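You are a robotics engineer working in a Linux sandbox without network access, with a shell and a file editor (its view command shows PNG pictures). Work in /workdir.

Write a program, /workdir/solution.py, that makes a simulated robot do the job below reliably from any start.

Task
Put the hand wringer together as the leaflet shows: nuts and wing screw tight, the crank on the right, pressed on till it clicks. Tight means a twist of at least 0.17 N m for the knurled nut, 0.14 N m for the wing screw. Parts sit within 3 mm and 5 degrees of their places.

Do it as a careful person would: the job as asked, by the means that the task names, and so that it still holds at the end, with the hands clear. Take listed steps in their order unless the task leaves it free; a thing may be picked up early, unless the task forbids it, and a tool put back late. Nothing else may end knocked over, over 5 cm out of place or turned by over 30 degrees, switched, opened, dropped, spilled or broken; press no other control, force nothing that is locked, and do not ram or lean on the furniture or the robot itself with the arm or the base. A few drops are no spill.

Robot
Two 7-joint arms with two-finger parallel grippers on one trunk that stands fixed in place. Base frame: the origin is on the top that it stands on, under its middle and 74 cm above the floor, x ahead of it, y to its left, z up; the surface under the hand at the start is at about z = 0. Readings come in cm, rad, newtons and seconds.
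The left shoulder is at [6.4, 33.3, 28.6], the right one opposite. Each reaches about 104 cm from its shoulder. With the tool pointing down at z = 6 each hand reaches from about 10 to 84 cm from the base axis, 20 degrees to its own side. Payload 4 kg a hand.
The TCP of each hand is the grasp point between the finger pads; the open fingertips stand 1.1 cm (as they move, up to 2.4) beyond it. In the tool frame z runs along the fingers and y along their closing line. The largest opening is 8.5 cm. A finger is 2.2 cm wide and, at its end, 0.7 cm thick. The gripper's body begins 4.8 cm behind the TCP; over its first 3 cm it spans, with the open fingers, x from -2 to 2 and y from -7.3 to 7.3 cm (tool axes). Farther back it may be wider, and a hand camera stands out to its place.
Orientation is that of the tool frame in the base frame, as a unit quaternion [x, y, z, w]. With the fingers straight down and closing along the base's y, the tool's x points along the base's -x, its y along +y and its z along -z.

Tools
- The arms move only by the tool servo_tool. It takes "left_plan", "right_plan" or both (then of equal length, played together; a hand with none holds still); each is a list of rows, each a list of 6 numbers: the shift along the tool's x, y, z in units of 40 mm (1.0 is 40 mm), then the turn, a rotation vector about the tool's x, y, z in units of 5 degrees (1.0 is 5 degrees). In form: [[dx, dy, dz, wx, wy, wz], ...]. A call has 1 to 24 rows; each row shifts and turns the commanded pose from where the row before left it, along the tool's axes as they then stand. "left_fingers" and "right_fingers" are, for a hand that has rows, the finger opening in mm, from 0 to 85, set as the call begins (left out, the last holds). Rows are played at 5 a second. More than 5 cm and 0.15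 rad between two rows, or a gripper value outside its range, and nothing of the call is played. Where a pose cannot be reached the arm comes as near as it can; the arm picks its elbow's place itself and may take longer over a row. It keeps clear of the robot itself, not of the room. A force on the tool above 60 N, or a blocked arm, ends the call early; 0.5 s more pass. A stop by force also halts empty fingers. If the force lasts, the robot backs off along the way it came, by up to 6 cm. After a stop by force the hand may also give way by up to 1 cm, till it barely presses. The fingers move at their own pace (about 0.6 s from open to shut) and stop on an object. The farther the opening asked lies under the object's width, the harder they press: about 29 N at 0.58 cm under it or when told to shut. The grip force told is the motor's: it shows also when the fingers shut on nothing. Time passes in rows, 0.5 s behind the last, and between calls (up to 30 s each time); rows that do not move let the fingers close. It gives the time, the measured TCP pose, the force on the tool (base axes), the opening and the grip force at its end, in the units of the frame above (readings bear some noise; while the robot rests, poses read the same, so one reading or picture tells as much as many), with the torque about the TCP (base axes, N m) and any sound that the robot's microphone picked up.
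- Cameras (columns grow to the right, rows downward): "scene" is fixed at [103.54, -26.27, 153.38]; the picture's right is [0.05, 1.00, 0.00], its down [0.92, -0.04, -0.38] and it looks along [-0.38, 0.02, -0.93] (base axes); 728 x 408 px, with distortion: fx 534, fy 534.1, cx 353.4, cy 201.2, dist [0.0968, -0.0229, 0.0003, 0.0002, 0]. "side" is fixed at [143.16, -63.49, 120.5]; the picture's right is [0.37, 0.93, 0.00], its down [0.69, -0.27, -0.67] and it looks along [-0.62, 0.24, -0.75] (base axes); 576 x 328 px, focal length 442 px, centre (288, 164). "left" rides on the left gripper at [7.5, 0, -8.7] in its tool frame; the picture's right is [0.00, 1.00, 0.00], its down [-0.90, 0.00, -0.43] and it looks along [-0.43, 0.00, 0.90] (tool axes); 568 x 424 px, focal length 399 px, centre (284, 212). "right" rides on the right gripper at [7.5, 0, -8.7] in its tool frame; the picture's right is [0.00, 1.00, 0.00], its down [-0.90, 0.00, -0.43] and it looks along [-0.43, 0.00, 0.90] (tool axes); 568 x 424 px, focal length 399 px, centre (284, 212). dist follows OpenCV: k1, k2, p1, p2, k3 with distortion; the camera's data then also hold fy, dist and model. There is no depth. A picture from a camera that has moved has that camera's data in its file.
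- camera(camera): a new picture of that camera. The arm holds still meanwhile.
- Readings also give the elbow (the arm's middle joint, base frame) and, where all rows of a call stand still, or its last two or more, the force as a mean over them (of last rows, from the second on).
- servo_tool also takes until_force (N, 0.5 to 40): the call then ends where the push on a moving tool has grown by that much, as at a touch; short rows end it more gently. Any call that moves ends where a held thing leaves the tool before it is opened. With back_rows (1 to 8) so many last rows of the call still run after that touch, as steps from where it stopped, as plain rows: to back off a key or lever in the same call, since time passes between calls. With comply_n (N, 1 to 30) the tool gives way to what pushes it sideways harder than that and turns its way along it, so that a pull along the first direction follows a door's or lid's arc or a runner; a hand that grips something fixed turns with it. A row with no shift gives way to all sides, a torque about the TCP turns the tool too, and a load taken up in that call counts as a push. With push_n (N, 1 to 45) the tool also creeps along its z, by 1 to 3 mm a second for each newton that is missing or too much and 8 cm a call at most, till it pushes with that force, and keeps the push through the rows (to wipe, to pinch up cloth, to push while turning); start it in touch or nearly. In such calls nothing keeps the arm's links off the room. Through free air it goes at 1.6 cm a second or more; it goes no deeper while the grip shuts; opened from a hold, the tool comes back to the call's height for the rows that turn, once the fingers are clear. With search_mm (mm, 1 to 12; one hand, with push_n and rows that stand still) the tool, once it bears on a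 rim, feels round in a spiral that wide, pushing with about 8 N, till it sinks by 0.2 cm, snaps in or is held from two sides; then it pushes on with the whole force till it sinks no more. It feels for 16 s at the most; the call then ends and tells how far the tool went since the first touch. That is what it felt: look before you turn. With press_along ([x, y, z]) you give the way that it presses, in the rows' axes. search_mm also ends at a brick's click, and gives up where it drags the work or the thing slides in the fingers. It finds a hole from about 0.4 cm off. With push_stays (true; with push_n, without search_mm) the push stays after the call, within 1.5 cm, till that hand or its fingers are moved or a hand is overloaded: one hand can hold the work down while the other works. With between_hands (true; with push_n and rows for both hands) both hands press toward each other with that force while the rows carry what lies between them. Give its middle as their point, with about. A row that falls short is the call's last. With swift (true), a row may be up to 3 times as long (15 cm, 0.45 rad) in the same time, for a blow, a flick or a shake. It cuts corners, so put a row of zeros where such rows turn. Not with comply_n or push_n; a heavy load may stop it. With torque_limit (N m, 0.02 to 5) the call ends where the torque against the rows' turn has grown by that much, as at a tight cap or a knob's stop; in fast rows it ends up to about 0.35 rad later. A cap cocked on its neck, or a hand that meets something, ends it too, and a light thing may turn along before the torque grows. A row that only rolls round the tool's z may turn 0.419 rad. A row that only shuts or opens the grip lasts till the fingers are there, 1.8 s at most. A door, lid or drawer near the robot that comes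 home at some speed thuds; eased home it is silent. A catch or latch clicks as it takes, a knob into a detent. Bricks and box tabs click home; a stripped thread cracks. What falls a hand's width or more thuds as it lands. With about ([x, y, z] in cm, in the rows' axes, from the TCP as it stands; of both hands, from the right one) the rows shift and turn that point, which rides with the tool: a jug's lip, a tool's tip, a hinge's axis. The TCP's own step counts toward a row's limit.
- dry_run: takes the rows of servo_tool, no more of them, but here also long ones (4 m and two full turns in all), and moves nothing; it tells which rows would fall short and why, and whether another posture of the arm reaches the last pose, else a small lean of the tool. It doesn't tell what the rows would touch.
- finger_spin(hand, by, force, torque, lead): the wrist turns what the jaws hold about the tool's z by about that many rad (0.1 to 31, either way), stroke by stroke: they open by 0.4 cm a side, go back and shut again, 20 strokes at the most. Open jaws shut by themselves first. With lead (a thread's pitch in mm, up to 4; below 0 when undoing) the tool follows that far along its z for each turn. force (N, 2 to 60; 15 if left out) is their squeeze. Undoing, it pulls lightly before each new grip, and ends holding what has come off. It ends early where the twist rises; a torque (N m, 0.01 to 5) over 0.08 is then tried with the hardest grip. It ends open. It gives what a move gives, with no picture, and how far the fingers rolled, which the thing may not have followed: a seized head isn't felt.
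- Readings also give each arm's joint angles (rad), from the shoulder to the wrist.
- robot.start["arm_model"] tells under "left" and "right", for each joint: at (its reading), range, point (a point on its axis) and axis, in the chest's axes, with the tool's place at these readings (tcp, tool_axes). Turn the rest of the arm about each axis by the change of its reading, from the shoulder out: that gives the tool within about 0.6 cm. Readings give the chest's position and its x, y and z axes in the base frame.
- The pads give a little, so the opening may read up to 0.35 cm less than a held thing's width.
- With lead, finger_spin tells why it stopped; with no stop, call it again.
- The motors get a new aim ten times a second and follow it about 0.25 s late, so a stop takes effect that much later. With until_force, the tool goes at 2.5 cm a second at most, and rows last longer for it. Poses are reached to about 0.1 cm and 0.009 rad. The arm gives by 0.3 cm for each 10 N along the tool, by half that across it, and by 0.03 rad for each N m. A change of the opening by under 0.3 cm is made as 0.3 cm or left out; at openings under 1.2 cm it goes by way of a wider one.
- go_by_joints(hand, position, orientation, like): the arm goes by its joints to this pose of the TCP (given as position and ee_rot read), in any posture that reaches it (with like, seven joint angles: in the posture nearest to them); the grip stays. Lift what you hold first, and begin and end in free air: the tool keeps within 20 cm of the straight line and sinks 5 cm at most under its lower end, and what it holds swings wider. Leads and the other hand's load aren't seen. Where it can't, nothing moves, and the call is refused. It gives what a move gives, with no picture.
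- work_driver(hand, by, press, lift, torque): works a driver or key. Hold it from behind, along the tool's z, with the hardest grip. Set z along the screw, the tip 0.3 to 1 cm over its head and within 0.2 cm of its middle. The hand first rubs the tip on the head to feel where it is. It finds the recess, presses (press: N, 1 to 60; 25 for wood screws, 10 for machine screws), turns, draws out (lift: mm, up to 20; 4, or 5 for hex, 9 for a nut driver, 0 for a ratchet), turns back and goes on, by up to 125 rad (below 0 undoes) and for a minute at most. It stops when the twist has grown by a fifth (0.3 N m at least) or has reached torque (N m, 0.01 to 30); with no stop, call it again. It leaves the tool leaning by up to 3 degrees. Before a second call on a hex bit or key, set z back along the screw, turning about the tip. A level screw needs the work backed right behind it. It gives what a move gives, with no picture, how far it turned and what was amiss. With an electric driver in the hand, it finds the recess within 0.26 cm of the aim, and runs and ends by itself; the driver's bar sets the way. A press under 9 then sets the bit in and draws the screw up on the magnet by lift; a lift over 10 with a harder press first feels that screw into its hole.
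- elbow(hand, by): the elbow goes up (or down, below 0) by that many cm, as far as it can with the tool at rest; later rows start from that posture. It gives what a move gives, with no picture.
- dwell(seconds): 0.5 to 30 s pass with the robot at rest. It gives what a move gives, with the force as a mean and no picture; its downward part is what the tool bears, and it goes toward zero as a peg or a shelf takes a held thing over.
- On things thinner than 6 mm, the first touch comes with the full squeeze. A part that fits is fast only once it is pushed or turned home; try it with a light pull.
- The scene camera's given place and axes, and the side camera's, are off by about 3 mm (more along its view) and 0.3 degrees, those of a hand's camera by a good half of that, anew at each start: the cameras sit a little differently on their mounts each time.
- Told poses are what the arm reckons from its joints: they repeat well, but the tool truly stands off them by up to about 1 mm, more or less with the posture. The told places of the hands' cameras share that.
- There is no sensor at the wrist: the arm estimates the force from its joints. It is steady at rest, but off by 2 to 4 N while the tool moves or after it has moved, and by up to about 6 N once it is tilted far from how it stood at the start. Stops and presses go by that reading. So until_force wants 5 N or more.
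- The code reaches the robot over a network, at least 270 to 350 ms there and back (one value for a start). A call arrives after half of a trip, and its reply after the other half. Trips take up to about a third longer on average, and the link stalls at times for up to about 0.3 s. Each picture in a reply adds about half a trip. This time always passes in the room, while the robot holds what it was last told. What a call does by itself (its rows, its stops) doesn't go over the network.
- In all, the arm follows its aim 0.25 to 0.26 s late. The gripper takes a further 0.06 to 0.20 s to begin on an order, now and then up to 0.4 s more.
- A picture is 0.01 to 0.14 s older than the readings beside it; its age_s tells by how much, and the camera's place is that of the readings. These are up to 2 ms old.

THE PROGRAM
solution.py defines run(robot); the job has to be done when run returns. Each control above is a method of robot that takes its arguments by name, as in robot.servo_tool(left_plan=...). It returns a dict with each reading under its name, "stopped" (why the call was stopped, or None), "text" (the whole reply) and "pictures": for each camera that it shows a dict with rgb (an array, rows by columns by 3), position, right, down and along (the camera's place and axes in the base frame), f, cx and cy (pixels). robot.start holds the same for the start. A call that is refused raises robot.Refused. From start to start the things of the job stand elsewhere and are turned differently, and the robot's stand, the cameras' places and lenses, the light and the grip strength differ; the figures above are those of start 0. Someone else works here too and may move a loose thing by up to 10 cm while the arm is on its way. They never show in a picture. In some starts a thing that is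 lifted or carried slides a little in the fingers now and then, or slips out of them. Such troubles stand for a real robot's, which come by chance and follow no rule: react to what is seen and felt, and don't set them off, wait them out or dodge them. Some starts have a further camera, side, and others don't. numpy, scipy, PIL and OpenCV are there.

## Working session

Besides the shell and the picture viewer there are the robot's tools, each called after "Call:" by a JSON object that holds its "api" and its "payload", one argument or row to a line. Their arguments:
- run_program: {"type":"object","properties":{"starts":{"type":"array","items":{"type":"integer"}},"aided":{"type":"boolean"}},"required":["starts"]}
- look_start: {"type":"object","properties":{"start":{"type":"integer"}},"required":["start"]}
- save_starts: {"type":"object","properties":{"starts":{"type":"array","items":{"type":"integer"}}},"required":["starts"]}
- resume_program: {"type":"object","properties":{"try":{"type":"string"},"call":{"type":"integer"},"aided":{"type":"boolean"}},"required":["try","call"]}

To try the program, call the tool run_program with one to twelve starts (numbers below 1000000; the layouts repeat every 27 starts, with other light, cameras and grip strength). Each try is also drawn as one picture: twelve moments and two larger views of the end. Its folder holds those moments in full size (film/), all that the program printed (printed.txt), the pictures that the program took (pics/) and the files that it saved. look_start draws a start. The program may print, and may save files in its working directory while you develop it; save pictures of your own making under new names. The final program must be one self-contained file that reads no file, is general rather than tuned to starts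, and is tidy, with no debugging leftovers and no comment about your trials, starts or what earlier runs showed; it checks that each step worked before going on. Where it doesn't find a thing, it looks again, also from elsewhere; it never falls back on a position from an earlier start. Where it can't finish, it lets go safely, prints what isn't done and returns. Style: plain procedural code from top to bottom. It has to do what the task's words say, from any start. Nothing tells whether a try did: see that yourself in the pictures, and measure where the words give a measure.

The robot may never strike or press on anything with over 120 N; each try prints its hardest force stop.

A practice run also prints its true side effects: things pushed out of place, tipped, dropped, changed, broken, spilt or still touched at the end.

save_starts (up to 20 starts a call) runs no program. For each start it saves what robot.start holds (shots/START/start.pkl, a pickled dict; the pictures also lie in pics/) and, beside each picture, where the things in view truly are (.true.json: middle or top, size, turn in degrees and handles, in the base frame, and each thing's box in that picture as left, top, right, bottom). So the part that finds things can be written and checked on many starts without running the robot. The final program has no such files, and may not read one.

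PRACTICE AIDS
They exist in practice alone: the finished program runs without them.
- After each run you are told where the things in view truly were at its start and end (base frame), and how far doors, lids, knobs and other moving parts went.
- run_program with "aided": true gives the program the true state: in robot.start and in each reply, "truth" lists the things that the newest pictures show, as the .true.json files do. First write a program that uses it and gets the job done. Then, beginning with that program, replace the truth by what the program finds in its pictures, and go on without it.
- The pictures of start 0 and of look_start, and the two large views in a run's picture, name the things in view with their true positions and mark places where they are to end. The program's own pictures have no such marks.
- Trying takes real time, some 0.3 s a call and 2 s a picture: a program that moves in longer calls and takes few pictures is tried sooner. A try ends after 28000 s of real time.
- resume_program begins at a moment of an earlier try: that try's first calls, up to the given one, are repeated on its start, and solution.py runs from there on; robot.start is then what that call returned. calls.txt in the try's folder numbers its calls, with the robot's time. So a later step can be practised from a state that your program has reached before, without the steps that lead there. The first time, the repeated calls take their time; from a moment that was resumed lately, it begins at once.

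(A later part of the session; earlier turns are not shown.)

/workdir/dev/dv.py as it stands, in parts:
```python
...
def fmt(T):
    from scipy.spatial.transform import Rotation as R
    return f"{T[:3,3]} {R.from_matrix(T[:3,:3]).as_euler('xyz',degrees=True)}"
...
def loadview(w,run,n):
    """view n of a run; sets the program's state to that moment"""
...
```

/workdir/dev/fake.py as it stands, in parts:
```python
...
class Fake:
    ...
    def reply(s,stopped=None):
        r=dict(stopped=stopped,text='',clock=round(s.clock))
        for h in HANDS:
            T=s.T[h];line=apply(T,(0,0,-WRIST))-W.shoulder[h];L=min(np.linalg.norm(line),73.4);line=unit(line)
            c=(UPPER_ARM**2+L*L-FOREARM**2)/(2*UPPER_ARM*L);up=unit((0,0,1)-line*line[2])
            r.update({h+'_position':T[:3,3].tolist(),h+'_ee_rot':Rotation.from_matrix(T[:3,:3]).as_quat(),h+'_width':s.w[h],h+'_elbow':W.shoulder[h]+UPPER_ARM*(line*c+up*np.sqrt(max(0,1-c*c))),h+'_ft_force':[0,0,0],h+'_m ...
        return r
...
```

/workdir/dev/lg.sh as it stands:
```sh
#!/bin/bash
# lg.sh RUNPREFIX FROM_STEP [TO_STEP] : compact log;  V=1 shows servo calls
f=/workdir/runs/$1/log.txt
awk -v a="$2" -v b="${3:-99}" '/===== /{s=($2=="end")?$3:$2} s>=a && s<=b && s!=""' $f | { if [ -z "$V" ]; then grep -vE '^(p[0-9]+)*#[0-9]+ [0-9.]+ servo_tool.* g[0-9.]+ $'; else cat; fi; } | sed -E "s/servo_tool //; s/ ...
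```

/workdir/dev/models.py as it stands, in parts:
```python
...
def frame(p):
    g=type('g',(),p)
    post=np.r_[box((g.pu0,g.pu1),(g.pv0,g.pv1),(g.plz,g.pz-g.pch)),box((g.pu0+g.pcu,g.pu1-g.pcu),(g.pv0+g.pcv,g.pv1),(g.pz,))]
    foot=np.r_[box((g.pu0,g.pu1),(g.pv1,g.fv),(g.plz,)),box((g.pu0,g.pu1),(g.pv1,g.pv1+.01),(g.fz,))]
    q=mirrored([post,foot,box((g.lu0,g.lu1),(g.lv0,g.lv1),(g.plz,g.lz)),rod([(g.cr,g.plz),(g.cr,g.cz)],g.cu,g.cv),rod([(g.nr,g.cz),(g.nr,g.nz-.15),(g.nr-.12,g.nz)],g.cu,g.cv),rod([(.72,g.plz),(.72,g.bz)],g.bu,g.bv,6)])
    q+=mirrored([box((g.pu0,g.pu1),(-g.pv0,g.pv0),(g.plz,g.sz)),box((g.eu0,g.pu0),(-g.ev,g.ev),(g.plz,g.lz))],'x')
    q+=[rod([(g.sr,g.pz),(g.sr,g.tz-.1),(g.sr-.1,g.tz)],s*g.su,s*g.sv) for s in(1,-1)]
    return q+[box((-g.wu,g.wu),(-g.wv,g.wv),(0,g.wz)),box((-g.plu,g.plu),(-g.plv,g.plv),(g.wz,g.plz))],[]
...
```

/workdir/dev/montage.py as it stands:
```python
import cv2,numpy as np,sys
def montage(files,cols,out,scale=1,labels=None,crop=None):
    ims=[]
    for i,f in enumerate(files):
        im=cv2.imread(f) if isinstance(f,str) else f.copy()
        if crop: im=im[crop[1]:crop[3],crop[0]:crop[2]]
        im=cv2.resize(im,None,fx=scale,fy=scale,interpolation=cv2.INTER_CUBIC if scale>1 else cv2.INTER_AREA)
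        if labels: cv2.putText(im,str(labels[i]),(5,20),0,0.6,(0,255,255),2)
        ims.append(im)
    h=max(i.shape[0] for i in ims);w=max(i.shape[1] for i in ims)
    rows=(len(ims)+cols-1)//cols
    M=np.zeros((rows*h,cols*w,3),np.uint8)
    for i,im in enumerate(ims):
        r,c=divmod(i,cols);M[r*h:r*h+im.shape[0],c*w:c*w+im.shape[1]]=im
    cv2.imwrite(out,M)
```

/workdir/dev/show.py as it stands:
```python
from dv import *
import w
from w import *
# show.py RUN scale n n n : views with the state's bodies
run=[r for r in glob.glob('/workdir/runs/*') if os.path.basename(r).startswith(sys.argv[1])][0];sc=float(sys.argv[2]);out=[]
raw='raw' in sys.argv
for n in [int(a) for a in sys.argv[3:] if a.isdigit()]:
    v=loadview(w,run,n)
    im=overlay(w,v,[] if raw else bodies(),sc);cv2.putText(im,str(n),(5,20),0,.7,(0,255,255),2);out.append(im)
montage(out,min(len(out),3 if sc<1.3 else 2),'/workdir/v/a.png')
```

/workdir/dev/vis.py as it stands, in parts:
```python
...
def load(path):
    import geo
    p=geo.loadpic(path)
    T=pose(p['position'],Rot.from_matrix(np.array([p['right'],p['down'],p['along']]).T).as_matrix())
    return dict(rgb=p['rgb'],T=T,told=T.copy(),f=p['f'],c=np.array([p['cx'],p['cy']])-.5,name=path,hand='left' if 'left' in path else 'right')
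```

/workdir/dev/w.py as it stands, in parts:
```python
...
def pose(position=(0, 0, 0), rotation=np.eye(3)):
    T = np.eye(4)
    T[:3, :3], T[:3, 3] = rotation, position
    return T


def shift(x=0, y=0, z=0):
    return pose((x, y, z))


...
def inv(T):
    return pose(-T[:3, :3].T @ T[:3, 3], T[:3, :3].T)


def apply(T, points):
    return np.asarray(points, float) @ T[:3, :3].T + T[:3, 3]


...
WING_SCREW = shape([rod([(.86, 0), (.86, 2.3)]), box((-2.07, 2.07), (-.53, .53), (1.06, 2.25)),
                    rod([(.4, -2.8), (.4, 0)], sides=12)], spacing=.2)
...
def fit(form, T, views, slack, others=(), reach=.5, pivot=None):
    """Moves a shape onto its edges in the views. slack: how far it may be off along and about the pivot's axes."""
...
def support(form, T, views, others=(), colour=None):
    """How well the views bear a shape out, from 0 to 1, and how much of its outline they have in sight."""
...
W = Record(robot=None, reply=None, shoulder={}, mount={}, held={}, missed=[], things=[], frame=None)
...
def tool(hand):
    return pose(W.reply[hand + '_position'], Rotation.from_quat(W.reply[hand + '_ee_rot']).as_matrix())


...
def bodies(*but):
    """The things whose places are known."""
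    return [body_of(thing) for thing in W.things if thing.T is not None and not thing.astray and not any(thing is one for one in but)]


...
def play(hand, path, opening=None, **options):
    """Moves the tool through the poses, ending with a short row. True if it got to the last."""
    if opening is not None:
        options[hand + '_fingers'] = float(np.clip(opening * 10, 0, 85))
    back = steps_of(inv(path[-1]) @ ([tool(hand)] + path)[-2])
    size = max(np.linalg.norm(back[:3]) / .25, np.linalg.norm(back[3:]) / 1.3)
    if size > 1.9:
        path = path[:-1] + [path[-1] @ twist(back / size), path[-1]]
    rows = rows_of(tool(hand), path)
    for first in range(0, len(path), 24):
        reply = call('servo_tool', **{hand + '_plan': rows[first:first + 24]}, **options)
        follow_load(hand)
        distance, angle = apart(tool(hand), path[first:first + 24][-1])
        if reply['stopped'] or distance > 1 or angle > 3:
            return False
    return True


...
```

```bash
cd /workdir; for s in 1 2; do echo "--- $s"; dev/lg.sh 018_start$s 0 9 | grep -v "^ check\|on frame\|TRUE\|in hand\| error\|File\|~~\|raise\|regroup\|find_again" | cut -c1-200; done
```

```text
--- 1
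===== 0 drip pan call 32 clock 54.7 cpu 37 wall 184
plan drip pan right 0.0 [32.07 -20.71 2.3 ] [179.98 0.05 -1.34]
p38 check short roller 0.81 0.25 [-0.13 -0.09 0. 0. 0. 0.24]
 entry 1.4 hover 7.0 [right, left]
#61 144.6 {right: 6, until_force: 7} [-0.18 -0.06 7.8 ] [179.95 -0.08 179.97] F[0.3, 1.2, 2.4] w5.79 g42.0 stopped in row 6 (right hand): FORCE
 stop 0.0 short 0.2
 sits drip pan 0.84 0.83 short 0.51 [-0.01 -0.03 5.48] [-0.17 0.16 -179.44]
===== 1 bearing block call 65 clock 148.3 cpu 40 wall 292
plan bearing block right 2.0 [22.57 10.92 6.5 ] [179.97 23.93 -92.09]
p71 check pressure block 1.0 0.07 [-0.05 0.07 0. 0. 0. 0. ]
MISHAP the fingers did not close on the bearing block
again bearing block 12 0.0 None
p81again bearing block 15 0.24 [8.21 9.5 -0.05] [-0.03 -0.06 -89.23]
p93again bearing block 28 0.85 [15.99 17.45 -0.07] [-0.06 0.04 2.6 ]
relay bearing block left 0.0 [9.67 15.82 6.67] [-179.94 0.03 116.95]
p97 check bearing block 0.93 0.78 [0.09 -0.05 0. 0. -0. 0.36]
#107 226.7 {left: 8, until_force: 5} [28.99 -24.02 6.68] [-179.99 0.05 -90.08] F[-0.1, -2.5, -0.2] w2.91 g41.9 stopped in row 8 (left hand): FORCE
#108 228.1 {left: 2, until_force: 5} [28.99 -24.01 6.68] [179.97 -0.06 -90.08] F[0.8, -3.2, 0.9] w2.91 g42.0 stopped in row 2 (left hand): FORCE
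 put down [29. -24. -0.] [0. 0. 180.] 0.3
plan bearing block right 0.0 [29. -24. 6.71] [180. 0. -90.]
p115 check bearing block 0.95 0.78 [0.04 0.02 0. -0. -0. 0.19]
 entry 13.4 hover 15.9 [right, left]
 stop 3.45 short 0.23
 sits bearing block 0.76 0.65 short 0.73 [-12.95 0.02 7.87] [0.06 0.04 -179.77]
 sits bearing block 0.77 0.72 short 0.75 [-12.96 0.07 7.87] [-0.09 -0.01 -179.72]
 sits bearing block 0.78 0.71 short 0.71 [-12.97 0.04 7.89] [0.08 0.03 -179.37]
MISHAP the bearing block does not sit in its place
again bearing block 12 0.0 None
p154again bearing block 15 0.1 [-2.27 -10.29 -0.03] [-0.06 0.03 -1.08]
p166again bearing block 28 0.11 [-23.47 15.15 -0.04] [-0.06 0.02 -11.57]
p195again bearing block 80 0.1 [-31.53 15.11 -0.04] [-0.06 0.03 -6.81]
<run_path>.Stuck: the bearing block is nowhere to be seen

--- 2
===== 0 drip pan call 33 clock 61.3 cpu 36 wall 193
plan drip pan right 0.0 [32.89 -20.41 2.29] [179.91 0.04 1.07]
p38 check short roller 0.86 0.23 [-0.11 0.05 0. -0. -0. -0.13]
 entry 1.4 hover 6.99 [right, left]
 stop 0.0 short 0.13
 sits drip pan 0.78 0.83 short 0.52 [0.07 -0. 5.49] [-0.01 0.12 -179.34]
===== 1 bearing block call 68 clock 154.9 cpu 40 wall 304
plan bearing block right 2.0 [10.07 17.48 6.48] [-179.99 23.84 -116.94]
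p73 check bearing block 0.98 0.72 [-0.07 -0.05 0. -0. -0. 0.56]
#79 176.3 {right: 7} [1.74 12.56 11.57] [-179.52 23.55 -97.8 ] F[1.6, 0.2, 1.1] w2.18 g1.0 stopped in row 5 (right hand): the held thing left the tool; the commanded pose is now the measured one
MISHAP the bearing block has slipped out of the fingers
again bearing block 12 0.0 None
p82again bearing block 15 0.66 [4.07 13.48 -0.09] [-0.12 0.09 4.99]
plan bearing block right 1.0 [4.11 13.13 6.58] [179.91 11.88 -85.02]
p85 check bearing block 0.44 0.75 [-0.04 -0.06 -0. 0. -0. 1.02]
MISHAP the fingers did not close on the bearing block
again bearing block 12 0.0 None
p93again bearing block 15 0.64 [4.17 13.5 -0.09] [-0.12 0.11 5.85]
plan bearing block right 1.0 [4.21 13.16 6.58] [179.89 11.88 -84.17]
p96 check bearing block 0.45 0.75 [-0.15 -0.09 -0. -0. -0. 0.8 ]
MISHAP the fingers did not close on the bearing block
again bearing block 12 0.0 None
p104again bearing block 15 0.62 [4.17 13.48 -0.09] [-0.12 0.11 5.8 ]
plan bearing block right 1.0 [4.21 13.13 6.58] [179.89 11.88 -84.23]
p107 check bearing block 0.45 0.75 [-0.1 -0.05 -0. 0. -0. 1.67]
MISHAP the fingers did not close on the bearing block
again bearing block 12 0.0 None
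p115again bearing block 15 0.62 [4.14 13.48 -0.09] [-0.12 0.11 5.74]
plan bearing block right 1.0 [4.18 13.13 6.58] [179.89 11.88 -84.29]
p118 check bearing block 0.41 0.75 [-0.09 -0.05 -0. -0. -0. 0.55]
MISHAP the fingers did not close on the bearing block
again bearing block 12 0.0 None
p126again bearing block 15 0.62 [4.16 13.49 -0.09] [-0.12 0.11 5.63]
plan bearing block right 1.0 [4.21 13.14 6.58] [179.89 11.88 -84.39]
p129 check bearing block 0.43 0.75 [-0.13 -0.05 -0. 0. -0. 0.92]
MISHAP the fingers did not close on the bearing block
again bearing block 12 0.0 None
p137again bearing block 15 0.62 [4.15 13.51 -0.09] [-0.12 0.11 5.87]
plan bearing block right 1.0 [4.2 13.16 6.58] [179.89 11.88 -84.15]
p140 check bearing block 0.42 0.75 [-0.14 -0.04 -0. 0. -0. 0.42]
MISHAP the fingers did not close on the bearing block
again bearing block 12 0.0 None
p148again bearing block 15 0.62 [4.16 13.46 -0.09] [-0.12 0.11 6.03]
plan bearing block right 1.0 [4.21 13.11 6.58] [179.89 11.88 -83.99]
p151 check bearing block 0.41 0.75 [-0.15 -0.01 -0. 0. -0. 0.94]
MISHAP the fingers did not close on the bearing block
again bearing block 12 0.0 None
p159again bearing block 15 0.64 [4.12 13.47 -0.09] [-0.12 0.11 5.49]
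plan bearing block right 1.0 [4.16 13.12 6.58] [179.89 11.88 -84.53]
p162 check bearing block 0.42 0.75 [-0.07 -0.04 -0. 0. -0. 1.21]
MISHAP the fingers did not close on the bearing block
again bearing block 12 0.0 None
p170again bearing block 15 0.6 [4.13 13.51 -0.09] [-0.12 0.11 5.54]
plan bearing block right 1.0 [4.18 13.16 6.58] [179.89 11.88 -84.48]
p173 check bearing block 0.44 0.75 [-0.11 -0.07 -0. 0. -0. 0.81]
MISHAP the fingers did not close on the bearing block
again bearing block 12 0.0 None
p181again bearing block 15 0.63 [4.14 13.46 -0.09] [-0.12 0.11 5.87]
plan bearing block right 1.0 [4.19 13.12 6.58] [179.89 11.88 -84.15]
p184 check bearing block 0.41 0.74 [-0.13 -0.07 -0. -0. -0. 1.4 ]
MISHAP the fingers did not close on the bearing block
again bearing block 12 0.0 None
p192again bearing block 15 0.62 [4.15 13.48 -0.09] [-0.12 0.11 5.88]
plan bearing block right 1.0 [4.2 13.13 6.58] [179.89 11.88 -84.14]
p195 check bearing block 0.47 0.75 [-0.12 -0.04 -0. 0. -0. 1.33]
MISHAP the fingers did not close on the bearing block
 try: _main(robot)
 attempt(*STEPS[W.step])
<run_path>.Stuck: the fingers did not close on the bearing block
```

```bash
cd /workdir; grep -c "left the tool" runs/*/log.txt | grep -v ":0"; for f in runs/01[2-8]*/log.txt; do grep -B1 "left the tool" $f | grep -v "^--" | sed -E "s/servo_tool //; s/'//g; s/_plan//; s/; the commanded pose now.*//; s/ +/ /g; s/\[ /[/g; s/F\[[^]]*\]//; s/\(....?t hand\): the held thing//" | cut -c1-150 | sed "s|^|$(echo $f | cut -c6-17) |"; done
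```

```text
runs/011_start2/log.txt:1
runs/013_start2/log.txt:1
runs/013_start9/log.txt:1
runs/015_start2/log.txt:4
runs/015_start9/log.txt:1
runs/018_start2/log.txt:1
runs/018_start5/log.txt:1
runs/018_start9/log.txt:1
013_start2/l entry 13.47 stop 3.6 top 14.05
013_start2/l #135 257.7 {left: 24} [17.31 4.83 33.93] [179.99 0.02 138.29]  w2.18 g0.0 heard: thud, thud | stopped in row 24  left the tool; the commanded pose is 
013_start9/l #41 109.5 {right: 3, right_fingers: 51.0} [34.75 -21.04 2.39] [179.92 0.29 -6.42]  w5.8 g36.3 
013_start9/l #42 111.0 {right: 4} [34.61 -20.96 6.17] [179.7 -0.32 -6.32]  w4.96 g0.1 stopped in row 4  left the tool; the commanded pose is now the measured one
015_start2/l #40 103.0 {right: 3, right_fingers: 51.0} [33.2 -20.25 2.29] [179.71 -0.09 0.03]  w5.85 g39.0 
015_start2/l #41 104.5 {right: 4} [33.22 -20.41 6.31] [-179.91 0.19 0.03]  w5.17 g1.6 stopped in row 4  left the tool; the commanded pose is now the measured one
015_start2/l #209 379.8 {right: 3, right_fingers: 22.0} [25.09 2.59 2.79] [-179.95 11.91 -81.15]  w2.92 g38.9 hardest press of base, trunk or arm so far: 60 N | st
015_start2/l #210 381.4 {right: 4} [25.08 2.52 6.76] [179.99 12.22 -80.75]  w2.24 g0.0 hardest press of base, trunk or arm so far: 60 N | stops so far: 1 | stopped
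015_start2/l entry 2.09 stop 0.0 top 6.26
015_start2/l #334 578.1 {right: 11} [21.98 -3.36 24.05] [179.99 13.47 -77.39]  w1.05 g0.1 heard: thud | hardest press of base, trunk or arm so far: 60 N | stops so
015_start2/l #363 630.7 {right: 3, right_fingers: 10.0} [26.49 -1.7 3.49] [-179.85 11.96 -81.66]  w1.43 g19.8 hardest press of base, trunk or arm so far: 60 N | st
015_start2/l #364 631.8 {right: 4} [26.46 -1.47 6.28] [179.68 11.65 -82.22]  w0.82 g0.0 hardest press of base, trunk or arm so far: 60 N | stops so far: 1 | stoppe
015_start9/l entry 13.34 stop 4.05 top 14.11
015_start9/l #114 255.6 {right: 24} [-12.99 -0.73 34.11] [179.89 23.94 -90.04]  w2.23 g0.1 heard: thud | stopped in row 24  left the tool; the commanded pose is no
018_start2/l #77 174.3 {right: 9, until_force: 20} [9.94 17.44 10.51] [179.93 23.59 -116.72]  w2.92 g38.7 
018_start2/l #79 176.3 {right: 7} [1.74 12.56 11.57] [-179.52 23.55 -97.8 ]  w2.18 g1.0 stopped in row 5  left the tool; the commanded pose is now the measured one
018_start5/l #93 215.6 {right: 9, until_force: 20} [22.83 -24.09 10.7 ] [179.88 -0.03 -90.4 ]  w2.91 g18.8 
018_start5/l #95 218.7 {right: 24} [18.45 -36.19 10.71] [-179.76 -0.06 -90.3 ]  w2.21 g0.1 heard: thud, thud | stopped in row 8  left the tool; the commanded pose 
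018_start9/l #310 642.0 {right: 3, right_fingers: 10.0} [39.47 1.91 3.35] [-179.93 11.81 -94.59]  w1.68 g36.5 
018_start9/l #311 644.6 {right: 9, until_force: 20} [39.52 1.81 7.19] [-179.8 12.13 -94.47]  w1.0 g0.1 stopped in row 9  left the tool; the commanded pose is now t
```

```bash
cd /workdir; V=1 dev/lg.sh 018_start1 1 1 | head -20 | cut -c1-200;  V=1 dev/lg.sh 018_start9 7 7 | head -20 | cut -c1-200; grep -n "found\|^frame\|leaflet" runs/018_start{6,12,10}/log.txt | cut -c6-150
```

```text
===== 1 bearing block call 65 clock 148.3 cpu 40 wall 292
plan bearing block right 2.0 [22.57 10.92 6.5 ] [179.97 23.93 -92.09]
#67 153.9 {left: 16} [41.59 -44.78 37.93] [179.79 -0.07 -139.93] F[0.6, -1.8, -3.2] w8.52 g0.1 
#69 159.8 {right: 24, right_fingers: 64.0} [22.69 10.96 23.97] [179.75 24.09 -92.22] F[0.2, -0.3, 2.1] w6.33 g0.1 
#70 161.4 {right: 4, right_fingers: 64.0} [22.52 10.95 12.36] [179.81 23.92 -92.25] F[0.3, -0.4, -0.2] w6.33 g0.1 
p71 check pressure block 1.0 0.07 [-0.05 0.07 0. 0. 0. 0. ]
 check pressure block 0.0 0.0 [0. 0. 0. 0. 0. 0.]
 check knurled nut 0.96 0.95 [-0.05 -0.11 0. -0. 0. -0.09]
 check bearing block 0.94 0.72 [-0.05 0.12 0. 0. -0. 0.11]
#72 163.3 {right: 3, right_fingers: 43.0} [22.62 11.03 9.05] [179.77 23.82 -92.26] F[1.1, -0.3, 1.8] w4.32 g0.1 
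#73 165.3 {right: 6, until_force: 7} [22.53 11.09 6.52] [179.88 23.83 -91.71] F[1.3, 0.9, 1.3] w4.32 g0.2 
#74 166.9 {right: 3, right_fingers: 22.0} [22.53 11.08 6.5 ] [-179.88 24.37 -91.62] F[1.6, 0.8, 0.6] w2.19 g0.0 
#75 168.6 {right: 3, right_fingers: 43.0} [22.53 11.08 6.5 ] [-179.93 24.26 -91.63] F[1.4, 0.7, 0.7] w4.32 g0.1 
MISHAP the fingers did not close on the bearing block
#76 170.7 {right: 6} [22.53 11.08 11.47] [-179.91 23.99 -91.67] F[0.6, 0.7, 0.7] w4.32 g0.1 
again bearing block 12 0.0 None
#78 176.4 {right: 23} [-6.47 22.56 41.93] [-179.95 -0.04 -174.99] F[-0.5, -0.1, -0.1] w4.32 g0.0 
#80 181.4 {left: 18, left_fingers: 85.0} [21.94 8.03 26.79] [-179.88 0.4 104.84] F[-0.3, -2.1, -0.5] w8.52 g0.2 
p81again bearing block 15 0.24 [8.21 9.5 -0.05] [-0.03 -0.06 -89.23]
#83 184.5 {left: 5, left_fingers: 85.0} [11.11 4.91 26.91] [-179.9 -0.08 75.27] F[0.2, -2.1, -0.1] w8.52 g0.1 
===== 7 spring call 295 clock 617.2 cpu 65 wall 873
plan spring right 1.0 [39.88 2.02 3.35] [179.98 11.97 -64.8 ]
#297 625.1 {left: 24} [41.57 -44.78 37.89] [179.9 0.19 -139.78] F[2.7, -0.2, 3.1] w3.72 g0.1 
#298 dry right hand would fall short: row 24 (row 24: the arm would meet the robots body; short by 1.9 cm and 0.017 rad; no clear posture reaches the last pose from here; it does with the tool turned 
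#299 dry right hand would fall short: row 24 (row 24: the arm would meet the robots body; short by 2.0 cm and 0.0 rad; no clear posture reaches the last pose from here; it does with the tool turned by
#300 dry right hand would fall short: row 24 (row 24: the arm would meet the robots body; short by 2.0 cm and 0.0 rad; no clear posture reaches the last pose from here; it does with the tool turned by
plan spring right 1.0 [39.78 1.99 3.35] [179.98 11.97 -79.8 ]
#301 dry right hand would fall short: row 24 (row 24: the arm would meet the robots body; short by 1.5 cm and 0.0 rad; no clear posture reaches the last pose from here; it does with the tool turned by
#302 dry right hand would fall short: row 24 (row 24: the arm would meet the robots body; short by 1.4 cm and 0.0 rad; no clear posture reaches the last pose from here; it does with the tool turned by
#303 dry right hand would fall short: row 24 (row 24: the arm would meet the robots body; short by 1.5 cm and 0.0 rad; no clear posture reaches the last pose from here; it does with the tool turned by
plan spring right 1.0 [39.68 1.98 3.35] [179.99 11.96 -94.8 ]
#305 634.5 {right: 24, right_fingers: 52.0} [39.66 2.04 12.74] [179.71 12.29 -94.99] F[-0.7, 0.7, 1.8] w5.24 g0.1 
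#306 635.8 {right: 2, right_fingers: 52.0} [39.69 2.03 9.3 ] [179.71 12.29 -94.99] F[-0.2, 0.6, 2.1] w5.24 g0.1 
p307 check spring 0.8 1.0 [0.21 -0.01 -0. -0. 0. 0.06]
 check wing screw 0.67 0.73 [-0.15 -0.38 0. 0. -0. 0.21]
#308 638.0 {right: 3, right_fingers: 30.999999999999996} [39.51 1.86 5.78] [-179.85 11.77 -94.84] F[-0.2, 0.4, 1.8] w3.12 g0.1 
#309 640.0 {right: 6, until_force: 7} [39.52 1.9 3.37] [-179.8 11.76 -94.36] F[-0.3, 1.0, 1.8] w3.12 g0.0 
#310 642.0 {right: 3, right_fingers: 10.0} [39.47 1.91 3.35] [-179.93 11.81 -94.59] F[0.0, 0.9, 1.2] w1.68 g36.5 
#311 644.6 {right: 9, until_force: 20} [39.52 1.81 7.19] [-179.8 12.13 -94.47] F[-0.4, 1.2, -1.0] w1.0 g0.1 stopped in row 9 (right hand): the held thing left the tool; the commanded pose is now the m
MISHAP the spring has slipped out of the fingers
018_start6/log.txt:3:p3leaflet (np.float64(0.6471816283924844), 0.9574468085106383) [-34.43  21.55   0.57] [ 0.08  0.07 17.01]
018_start6/log.txt:16:leaflet (np.float64(0.6397849462365591), 0.9521276595744681) [-34.75  21.18   0.6 ] [ 0.12 -0.   16.68]
018_start6/log.txt:17:found top bar 0.95 [-28.74 -20.4   -0.02] [ 0.05 -0.01  0.34]
018_start6/log.txt:18:found feed board 0.71 [-33.05   5.66  -0.  ] [0.05 0.02 1.26]
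018_start6/log.txt:19:found feed board 0.65 [-34.14  -4.27   0.  ] [ 0.03  0.   -9.19]
018_start6/log.txt:20:found long roller 0.76 [-27.   -13.19   2.18] [ 0.05  0.02 -0.02]
018_start6/log.txt:21:found short roller 0.69 [  8.94 -13.14   2.16] [0.05 0.07 0.02]
018_start6/log.txt:22:found drip pan 0.73 [ 34.84 -20.04  -0.07] [ 0.04  0.03 -0.49]
018_start6/log.txt:23:found pressure bar 0.87 [  3.25 -22.42  -0.06] [ 0.04  0.09 -1.21]
018_start6/log.txt:24:found crank 0.67 [25.58 -5.7   0.95] [-179.96    0.03    2.22]
018_start6/log.txt:25:found pressure block 0.55 [27.44  1.62 -0.  ] [0.05 0.02 5.57]
018_start6/log.txt:26:found pressure block 0.55 [18.46  3.14 -0.02] [0.06 0.02 6.35]
018_start6/log.txt:27:found spring 0.8 [35.56  4.   -0.04] [  -0.06    0.01 -143.71]
018_start6/log.txt:28:found spring 0.75 [31.95  4.49 -0.03] [  -0.05    0.02 -129.3 ]
018_start6/log.txt:29:found thrust pad 0.73 [18.21 -1.94 -0.02] [  -0.05    0.02 -134.5 ]
018_start6/log.txt:30:found knurled nut 0.8 [29.88 18.71 -0.01] [  -0.05    0.02 -133.61]
018_start6/log.txt:31:found knurled nut 0.47 [36.83 -8.47 -0.05] [  -0.05    0.03 -129.  ]
018_start6/log.txt:32:found bearing block 0.68 [10.99 19.22 -0.01] [  0.05   0.03 -20.26]
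018_start6/log.txt:33:found bearing block 0.58 [22.81  9.74 -0.02] [ 0.05  0.   15.61]
018_start6/log.txt:34:found wing screw 0.54 [40.85  7.1   3.11] [ 0.05  0.03 -0.36]
018_start6/log.txt:47:p65found knurled nut 0.45 [36.81 -8.48 -0.04] [  -0.05    0.03 -128.48]
018_start6/log.txt:55:    raise Stuck('not found: ' + ', '.join(missing))
018_start6/log.txt:56:<run_path>.Stuck: not found: knurled nut
018_start12/log.txt:3:p3leaflet (np.float64(0.9179206566347469), 1.0) [-41.68  18.57   0.58] [ 0.08 -0.01 -9.76]
018_start12/log.txt:14:leaflet (np.float64(0.564958283671037), 1.0) [-41.75  18.44   0.51] [-0.07 -0.03 -9.72]
018_start12/log.txt:15:found top bar 0.94 [-32.89 -20.85   0.05] [-0.17 -0.01  1.67]
018_start12/log.txt:16:found feed board 0.97 [-32.71   4.44  -0.02] [-0.17 -0.04 -4.43]
018_start12/log.txt:17:found feed board 0.95 [-31.23  -4.95  -0.  ] [-0.17 -0.03 -8.28]
018_start12/log.txt:18:found long roller 0.81 [-26.96 -13.2    2.21] [-0.17  0.03  0.12]
018_start12/log.txt:19:found short roller 0.67 [  9.03 -13.17   2.2 ] [-0.17  0.03  0.  ]
018_start12/log.txt:20:found drip pan 0.66 [ 29.  -21.8   0. ] [-0.14  0.03  9.73]
018_start12/log.txt:21:found pressure bar 0.68 [  0.53 -20.81   0.04] [-0.17 -0.03 -9.57]
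018_start12/log.txt:22:found crank 0.85 [29.27 -7.28  0.94] [179.82   0.01  -3.1 ]
018_start12/log.txt:23:found pressure block 0.62 [22.73  4.79 -0.03] [-0.16  0.07 13.26]
018_start12/log.txt:24:found pressure block 0.56 [18.5   9.78 -0.07] [-0.17  0.04  0.16]
018_start12/log.txt:25:found spring 0.75 [33.94  0.59 -0.06] [   0.11   -0.14 -137.76]
018_start12/log.txt:26:found spring 0.62 [28.14  9.48 -0.07] [   0.09   -0.15 -130.52]
018_start12/log.txt:27:found thrust pad 0.71 [21.72 -7.09  0.01] [   0.11   -0.13 -139.11]
018_start12/log.txt:28:found knurled nut 0.71 [ 43.26 -15.05  -0.01] [   0.11   -0.14 -136.79]
018_start12/log.txt:29:found knurled nut 0.5 [33.68  8.13 -0.08] [   0.11   -0.14 -138.14]
018_start12/log.txt:30:found bearing block 0.67 [10.51 16.9  -0.07] [ -0.17  -0.01 -10.07]
018_start12/log.txt:31:found bearing block 0.49 [23.03 15.5  -0.09] [-0.16  0.06 13.24]
018_start12/log.txt:32:found wing screw 0.32 [45.32  2.28  3.08] [ -0.11  -0.14 -61.58]
018_start12/log.txt:45:p61found knurled nut 0.52 [33.78  8.07 -0.08] [   0.11   -0.14 -137.49]
018_start12/log.txt:46:found bearing block 0.54 [23.22 15.3  -0.09] [-0.15  0.07 14.12]
018_start12/log.txt:47:found wing screw 0.6 [40.81  6.74  3.09] [-0.18  0.02 -1.75]
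018_start12/log.txt:55:    raise Stuck('not found: ' + ', '.join(missing))
018_start12/log.txt:56:<run_path>.Stuck: not found: knurled nut
018_start10/log.txt:3:p3leaflet (np.float64(0.6979768786127167), 1.0) [-44.54  18.68   0.59] [  0.03  -0.02 -11.52]
018_start10/log.txt:13:leaflet (np.float64(0.6970899470899471), 1.0) [-44.63  19.1    0.6 ] [  0.04   0.05 -10.68]
018_start10/log.txt:14:found top bar 0.84 [-28.54 -23.42   0.01] [ 0.01 -0.03  0.35]
018_start10/log.txt:15:found feed board 0.98 [-28.8   -2.91   0.01] [-0.01  0.01  3.44]
018_start10/log.txt:16:found feed board 0.98 [-30.14   5.94   0.01] [-0.    0.   -3.23]
018_start10/log.txt:17:found long roller 0.8 [-27.03 -12.58   2.21] [ 0.01  0.01 -0.2 ]
018_start10/log.txt:18:found short roller 0.82 [  8.94 -12.69   2.21] [ 0.01  0.06 -0.22]
018_start10/log.txt:19:found drip pan 0.73 [ 34.75 -21.72  -0.02] [0.01 0.04 7.86]
018_start10/log.txt:20:found pressure bar 0.71 [  3.07 -21.01  -0.  ] [ 0.   -0.03 -9.56]
018_start10/log.txt:21:found crank 0.76 [27.68 -6.28  0.97] [180.     0.03  18.38]
018_start10/log.txt:22:found pressure block 0.67 [23.25  1.06 -0.  ] [ -0.     0.02 -14.42]
018_start10/log.txt:23:found pressure block 0.65 [ 9.93 10.71  0.01] [  0.     0.02 -15.54]
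018_start10/log.txt:24:found spring 0.8 [28.22  1.66 -0.01] [  -0.02   -0.01 -127.7 ]
018_start10/log.txt:25:found spring 0.79 [43.09 -4.47 -0.02] [  -0.02   -0.01 -128.36]
018_start10/log.txt:26:found thrust pad 0.9 [18.45  0.18  0.  ] [  -0.02   -0.01 -134.26]
018_start10/log.txt:27:found knurled nut 0.91 [ 43.15 -12.73  -0.02] [  -0.02   -0.01 -133.93]
018_start10/log.txt:28:found knurled nut 0.9 [34.6  10.84 -0.01] [  -0.02   -0.01 -131.07]
018_start10/log.txt:29:found bearing block 0.88 [29.07 14.53 -0.01] [0.   0.01 8.41]
018_start10/log.txt:30:found bearing block 0.83 [20.64 10.1  -0.  ] [ 0.02  0.   19.27]
018_start10/log.txt:31:found wing screw 0.3 [-20.63 -10.49   3.15] [ 0.01  0.02 -1.44]
018_start10/log.txt:43:p55found wing screw 0.31 [ 16.2  -50.97   3.13] [ -0.01   0.01 -63.99]
018_start10/log.txt:51:    raise Stuck('not found: ' + ', '.join(missing))
018_start10/log.txt:52:<run_path>.Stuck: not found: wing screw
```

```bash
cd /workdir; ls runs/018_start1 | head -30; cat runs/018_start1/printed.txt | head -40; head -c 1500 runs/018_start1/calls.txt
```

```text
calls.txt
film
film.png
log.txt
pics
printed.txt
s0.pkl
s1.pkl
solution.py
v003.pkl
v006.pkl
v009.pkl
v012.pkl
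v015.pkl
v018.pkl
v021.pkl
v026.pkl
v029.pkl
v032.pkl
v038.pkl
v047.pkl
v052.pkl
v053.pkl
v056.pkl
v057.pkl
v059.pkl
v060.pkl
v064.pkl
v065.pkl
v071.pkl
1 Stuck('the bearing block is nowhere to be seen')
1 7.9 s go_by_joints
2 16.7 s go_by_joints
3 17.0 s camera
4 20.3 s dry_run
5 23.1 s servo_tool
6 23.4 s camera
7 24.1 s dry_run
8 25.4 s servo_tool
9 25.7 s camera
10 26.3 s dry_run
11 29.0 s servo_tool
12 29.3 s camera
13 29.8 s dry_run
14 31.6 s servo_tool
15 31.9 s camera
16 32.4 s dry_run
17 35.3 s servo_tool
18 35.6 s camera
19 36.1 s dry_run
20 38.8 s servo_tool
21 39.0 s camera
22 39.5 s dry_run
23 44.3 s servo_tool
24 44.7 s dry_run
25 48.6 s servo_tool
26 48.9 s camera
27 49.5 s dry_run
28 51.3 s servo_tool
29 51.6 s camera
30 52.2 s dry_run
31 54.7 s servo_tool
32 55.0 s camera
33 85.4 s dry_run
34 91.0 s servo_tool
35 92.4 s servo_tool
36 92.7 s dry_run
37 98.3 s servo_tool
38 98.5 s camera
39 100.2 s servo_tool
40 102.2 s servo_tool
41 104.4 s servo_tool
42 107.0 s servo_tool
43 107.6 s dry_run
44 113.2 s servo_tool
45 115.6 s servo_tool
46 117.3 s servo_tool
47 117.5 s camera
48 123.3 s servo_tool
49 127.9 s servo_tool
50 128.4 s dry_run
51 132.3 s servo_tool
52 132.7 s camera
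53 133.2 s camera
54 135.3 s servo_tool
55 138.7 s servo_tool
56 139.0 s camera
57 139.5 s camera
58 141.2 s servo_tool
59 141.5 s camera
60 142.0 s camera
61 144.6 s servo_tool
62 146.2 s servo_tool
63 148.3 s servo_tool
64 148.5 s camera
65 149.1 s camera
66 149.9 s dry_run
67 153.9 s servo_tool
68 154.2 s dry_run
69 159.8 s servo_tool
70 161.4 s servo_tool
71 161.6 s camera
72 163.3 s servo_tool
73 165.3 s servo_tool
74 166.9 s servo_tool
75 168.6 s servo_tool
76 170.7 s servo_tool
77 1
```

```bash
cd /workdir; V=1 dev/lg.sh 018_start4 14 14 | grep -v "on frame" | cut -c1-190 | head -60
```

```text
===== 14 call 559 clock 1443.5 cpu 89 wall 1930
plan wing screw left 2.0 [40.41 7.1 6.22] [-179.94 23.94 -178.82]
#561 1447.3 {right: 9} [-6.28 22.66 41.95] [179.83 -0.15 -175.28] F[-1.4, 1.2, 0.4] w3.76 g0.1 
#563 1452.4 {left: 16, left_fingers: 52.199999999999996} [40.5 7.19 12.38] [179.93 24.03 -178.88] F[1.4, 0.2, -1.5] w5.28 g0.0 
p564 check wing screw 0.77 0.73 [-0.15 -0.01 0. -0. -0. -0.76]
#565 1454.3 {left: 3, left_fingers: 31.200000000000003} [40.31 7.08 8.74] [-179.96 24.13 -179.38] F[1.4, 0.5, -0.8] w3.08 g0.1 
#566 1456.5 {left: 6, until_force: 7} [40.22 7.15 6.25] [179.94 24.06 -179.36] F[1.6, -0.2, -1.5] w3.08 g0.0 
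#567 1459.0 {left: 3, left_fingers: 10.2} [40.22 7.15 6.26] [179.98 24.01 -179.87] F[2.2, 0.1, 1.4] w1.8 g30.3 
#568 1461.8 {left: 10, until_force: 20} [40.28 7.12 10.67] [179.96 23.95 -179.46] F[0.2, -0.4, -0.6] w1.8 g30.3 
#570 1468.1 {left: 24} [11.3 -2.26 34.09] [179.46 20.48 -102.44] F[0.8, 0.2, -2.6] w1.8 g30.8 
#571 1472.1 {left: 16} [0.08 -10.84 11.63] [179.69 24.08 -75.12] F[0.8, 1.3, -0.4] w1.8 g30.5 
#572 1474.5 {left: 8} [0.28 -10.71 29.61] [-179.73 23.88 -75.06] F[-0.2, 0.0, -1.0] w1.8 g30.9 
#573 1479.9 {left: 23, until_force: 9} [0.22 -0.73 29.6 ] [179.9 24.23 -75.18] F[1.9, 0.0, -2.2] w1.8 g30.6 
#575 1483.5 {right: 12, right_fingers: 85.0} [-0.73 14.12 40.94] [-135.74 -10.82 -169.57] F[-0.3, 0.1, -0.1] w8.52 g0.1 
 entry 1.2 hover 1.5 [left, right]
 in hand 2 0.62 0.62 [0.05 0.03 -0.01]
 error [0.17 -0.09 0.01 -0.22 0.05 0.01] 0.2
#578 1486.4 {left: 3} [0.26 -0.61 29.61] [179.9 24.23 -75.18] F[1.4, -1.2, -1.6] w1.8 g30.8 
#579 1487.4 {left: 1, until_force: 7} [0.23 -0.6 29.41] [179.9 24.23 -75.18] F[1.3, 0.1, -1.6] w1.8 g30.6 
 in hand 2 0.65 0.65 [0.03 -0. -0.02]
 error [0.02 -0.01 -0.05 -0.22 0.05 0.01] 0.04
#582 1490.7 {left: 5, until_force: 7} [0.27 -0.62 28.39] [-179.93 24.01 -75.04] F[0.4, 1.6, 3.4] w1.8 g30.1 
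#583 1492.0 {left: 2, until_force: 7} [0.18 -0.65 27.5 ] [-179.51 23.95 -74.79] F[1.1, 1.8, -3.0] w1.8 g30.6 
 stop 0.0 short 0.51
#584 1493.6 {left: 4} [0.18 -0.43 29.78] [-179.59 24.09 -74.97] F[0.5, 0.5, -2.4] w1.8 g31.2 
 in hand 2 0.61 0.69 [-0.1 0.14 -0.3 ]
 error [-0.29 0.01 -0.04 0.25 0.2 -0. ] 0.31
#587 1496.1 {left: 3} [0.27 -0.7 29.74] [179.98 23.9 -75.22] F[1.9, 0.2, -0.5] w1.8 g30.8 
#588 1497.1 {left: 1, until_force: 7} [0.27 -0.69 29.47] [-179.96 24. -75.21] F[1.1, -0.2, -1.4] w1.8 g30.0 
 in hand 2 0.67 0.67 [-0. -0.01 -0. ]
 error [-0.03 -0.01 -0.06 -0.12 0.15 0.1 ] 0.05
#591 1500.5 {left: 5, until_force: 7} [0.27 -0.72 28.07] [-179.99 23.91 -75.05] F[1.2, -1.2, -1.7] w1.8 g30.1 
 stop 0.0 short 0.02
#592 1502.3 {left: 3, left_fingers: 25.2} [0.29 -0.74 28. ] [-179.98 23.96 -74.53] F[0.5, -1.0, -2.0] w2.56 g0.1 
#593 1505.5 {left: 6} [0.41 -0.74 32.96] [179.85 24.18 -74.67] F[-0.4, 0.1, -1.4] w2.56 g0.1 
 sits wing screw 0.34 0.81 short 0.26 [0.03 -0.01 24.89] [0.18 -0.01 105.06]
#597 1508.8 {right: 5, right_fingers: 85.0} [1.34 8.28 34.05] [-140.9 -9.61 -168.16] F[0.8, 0.5, 1.4] w8.52 g0.0 
 sits wing screw 0.35 0.81 short 0.27 [0.03 -0.01 24.88] [0.26 0.05 105.09]
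#600 1514.4 {right: 19, right_fingers: 85.0} [4.98 6.98 33.88] [143.88 -18.49 -69.06] F[2.3, 0.3, 0.1] w8.52 g0.1 
 sits wing screw 0.34 0.81 short 0.26 [0.02 0.02 24.89] [0.32 0.14 105.01]
#603 1518.5 {right: 20, right_fingers: 85.0} [2.75 7.31 33.85] [145.44 -9.33 -46.38] F[0.4, 1.4, -0.2] w8.52 g0.0 the right upper arm leant on something, up to 47 N | hardest press of base, 
#604 1519.7 {right: 2} [2.74 7.3 35.89] [145.44 -9.33 -46.38] F[-0.1, 1.0, -0.8] w8.52 g0.0 hardest press of base, trunk or arm so far: 41 N | stops so far: 1
#606 1525.7 {right: 24, right_fingers: 85.0} [-6.21 8.26 31.92] [-125.5 -0.81 -134.64] F[-1.0, 1.3, 0.7] w8.52 g0.1 hardest press of base, trunk or arm so far: 41 N | stops so far: 1
#607 1526.7 {right: 1, right_fingers: 85.0} [-6.33 8.32 31.89] [-125.09 0.12 -134.93] F[-0.4, 1.9, 2.4] w8.52 g0.2 hardest press of base, trunk or arm so far: 41 N | stops so far: 1
MISHAP the wing screw does not sit in its place
again wing screw 12 0.0 None
#610 1532.7 {left: 20} [41.64 -44.67 37.95] [179.78 -0.32 -140.08] F[1.7, -0.4, -0.5] w2.56 g0.0 hardest press of base, trunk or arm so far: 41 N | stops so far: 1
#612 1537.2 {right: 15, right_fingers: 85.0} [-2.21 -0.65 26.97] [-179.69 -0.24 -164.69] F[-1.1, -0.3, 0.5] w8.52 g0.0 hardest press of base, trunk or arm so far: 41 N | stops so far: 1
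p613again wing screw 15 0.0 None
#615 1540.3 {right: 5, right_fingers: 85.0} [-14.34 -8.28 26.81] [179.8 0.19 164.45] F[-3.1, 0.8, 1.5] w8.52 g0.1 hardest press of base, trunk or arm so far: 41 N | stops so far: 1
p616#618 1543.4 {right: 6, right_fingers: 85.0} [-13.6 10.7 26.95] [-179.59 -0.01 134.96] F[0.1, 0.4, 0.0] w8.52 g0.1 hardest press of base, trunk or arm so far: 41 N | stops so far: 1
p619#621 1548.7 {right: 17, right_fingers: 85.0} [11.51 -11.21 26.97] [-179.96 0.27 -104.88] F[-0.5, 0.0, 0.2] w8.52 g0.1 hardest press of base, trunk or arm so far: 41 N | stops so far: 1
p622#624 1552.9 {right: 13} [-6.36 22.71 41.89] [-179.84 -0.39 -175.43] F[-0.2, 0.1, 1.0] w8.52 g0.2 hardest press of base, trunk or arm so far: 41 N | stops so far: 1
#626 1558.6 {left: 22, left_fingers: 85.0} [17.77 4.81 25.85] [-169.98 -17.03 103.5 ] F[0.5, 0.5, -1.2] w8.52 g0.1 hardest press of base, trunk or arm so far: 41 N | stops so far: 1
p627again wing screw 28 0.0 None
#629 1565.5 {left: 22} [41.81 -44.64 37.92] [179.77 -0.21 -140.08] F[1.0, -2.1, -1.6] w8.52 g0.0 hardest press of base, trunk or arm so far: 41 N | stops so far: 1
#631 1570.7 {right: 18, right_fingers: 85.0} [-5.6 4.04 26.18] [-169.63 -17.21 -76.75] F[-1.2, -0.3, 0.8] w8.52 g0.0 hardest press of base, trunk or arm so far: 41 N | stops so far: 1
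p632#634 1573.5 {right: 4, right_fingers: 85.0} [-0.66 9.14 26.97] [179.9 -0.29 -74.78] F[-1.0, -0.1, 0.8] w8.52 g0.0 hardest press of base, trunk or arm so far: 41 N | stops so far: 1
p635#637 1576.9 {right: 8, right_fingers: 85.0} [-29.37 3.75 26.87] [-179.84 -0.3 -74.78] F[-1.5, 1.6, 1.5] w8.52 g0.1 hardest press of base, trunk or arm so far: 41 N | stops so far: 1
p638#640 1579.7 {right: 5, right_fingers: 85.0} [-29.43 -10.31 26.12] [174.5 -18.79 -74.32] F[-1.1, 0.3, 0.4] w8.52 g0.0 hardest press of base, trunk or arm so far: 41 N | stops so far: 1
```

```bash
cd /workdir; python3 dev/show.py 018_start4 1.0 589 590 595 598 601 613 2>&1 | tail -3; python3 - <<'E'
import pickle
for n in (590,595):
    p=pickle.load(open(f'/workdir/runs/018_start4/v{n}.pkl','rb'))
    for t in p['reply'].get('truth',[]):
        if t['name'] in('wing screw','thrust pad','top bar','pressure bar'): print(n,{k:v for k,v in t.items() if k!='box'})
E
```

```text
590 {'name': 'pressure bar', 'centre': [39.6, -31.1, 18.5], 'size': [29.0, 3.4, 1.5], 'yaw': 135.0, 'tilt': 1, 'foot_top_z': [17.7, 19.3]}
590 {'name': 'thrust pad', 'centre': [39.7, -31.0, 19.2], 'size': [2.4, 2.3, 1.0], 'yaw': 129.0, 'tilt': 1, 'foot_top_z': [18.7, 19.7]}
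590 {'name': 'top bar', 'centre': [39.6, -31.1, 21.5], 'size': [29.0, 6.2, 2.0], 'yaw': 135.0, 'tilt': 0, 'foot_top_z': [20.5, 22.5]}
595 {'name': 'pressure bar', 'centre': [39.6, -31.1, 18.5], 'size': [29.0, 3.4, 1.5], 'yaw': 135.0, 'tilt': 1, 'foot_top_z': [17.7, 19.3]}
595 {'name': 'thrust pad', 'centre': [39.7, -31.0, 19.2], 'size': [2.4, 2.3, 1.0], 'yaw': 129.0, 'tilt': 1, 'foot_top_z': [18.7, 19.7]}
595 {'name': 'top bar', 'centre': [39.6, -31.1, 21.5], 'size': [29.0, 6.2, 2.0], 'yaw': 135.0, 'tilt': 0, 'foot_top_z': [20.5, 22.5]}
```

View /workdir/v/a.png

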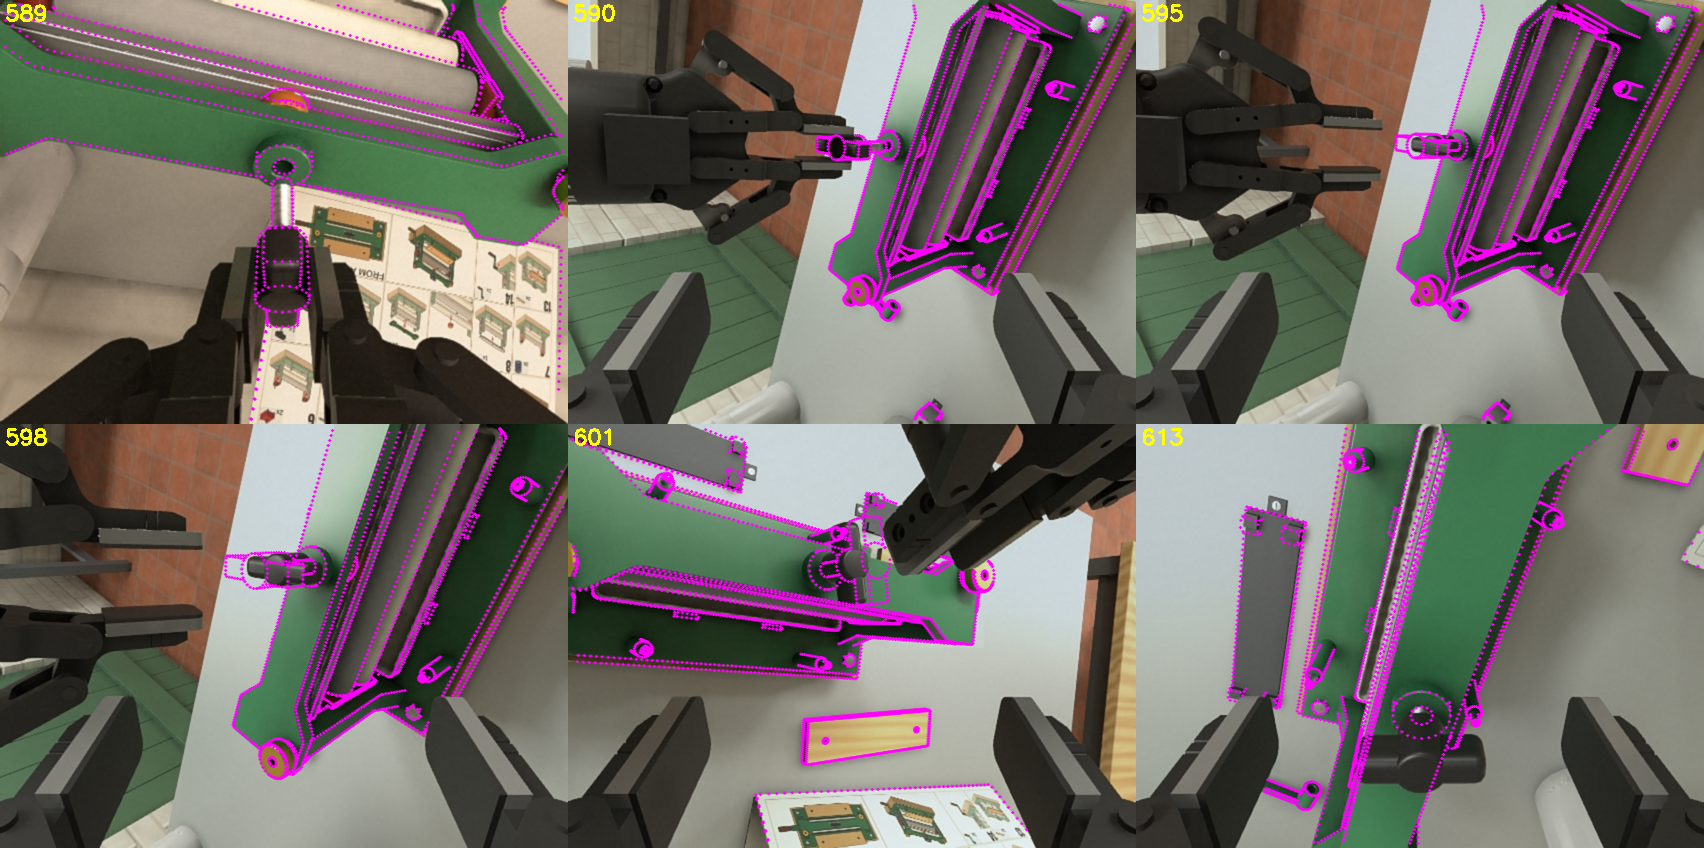

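```bash
cd /workdir/dev; cat > /tmp/t.py <<'E'
from dv import *
import w
from w import *
run='/workdir/runs/018_start4'
for n in (595,598,601,608,613):
    try: v=loadview(w,run,n)
    except Exception as e: print(n,e); continue
    F=inv(W.frame.T)
    print(n,'R elbow',apply(F,W.reply['right_elbow']),'wrist',apply(F@tool('right'),(0,0,-31)),'q',np.round(W.reply['right_joint angles'],2),'L elbow',apply(F,W.reply['left_elbow']),'wrist',apply(F@tool('left'),(0,0,-31)))
T=pose((2.75,7.31,33.85),Rotation.from_euler('xyz',[145.44,-9.33,-46.38],degrees=True).as_matrix())
print(apply(T,(0,0,-31)),apply(F,W.shoulder['right']),apply(F,W.shoulder['left']))
v=loadview(w,run,598);v2=loadview(w,run,601);v3=loadview(w,run,613)
th=[t for t in W.things if t.name=='wing screw'][0]
v=loadview(w,run,598)
T=fit(WING_SCREW,th.T@shift(z=-1.4),[v,v2,v3],(.1,.1,.5,1,1,5),bodies(th),.5)
print(fmt(F@T),support(WING_SCREW,T,[v,v2,v3],bodies(th)))
E
PYTHONPATH=. python3 /tmp/t.py; cd ..; python3 -c "
import cv2,numpy as np
a=cv2.imread('start0/pics/000_scene.png');b=cv2.imread('start0/pics/000_side.png');b=cv2.resize(b,(728,408))
cv2.imwrite('v/a.png',np.hstack([a,b]))"
```

```text
Traceback (most recent call last):
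  File "/tmp/t.py", line 1, in <module>
    from dv import *
  File "/workdir/dev/dv.py", line 2, in <module>
    import numpy as np, cv2, pickle, glob, time, os
ModuleNotFoundError: No module named 'cv2'
```

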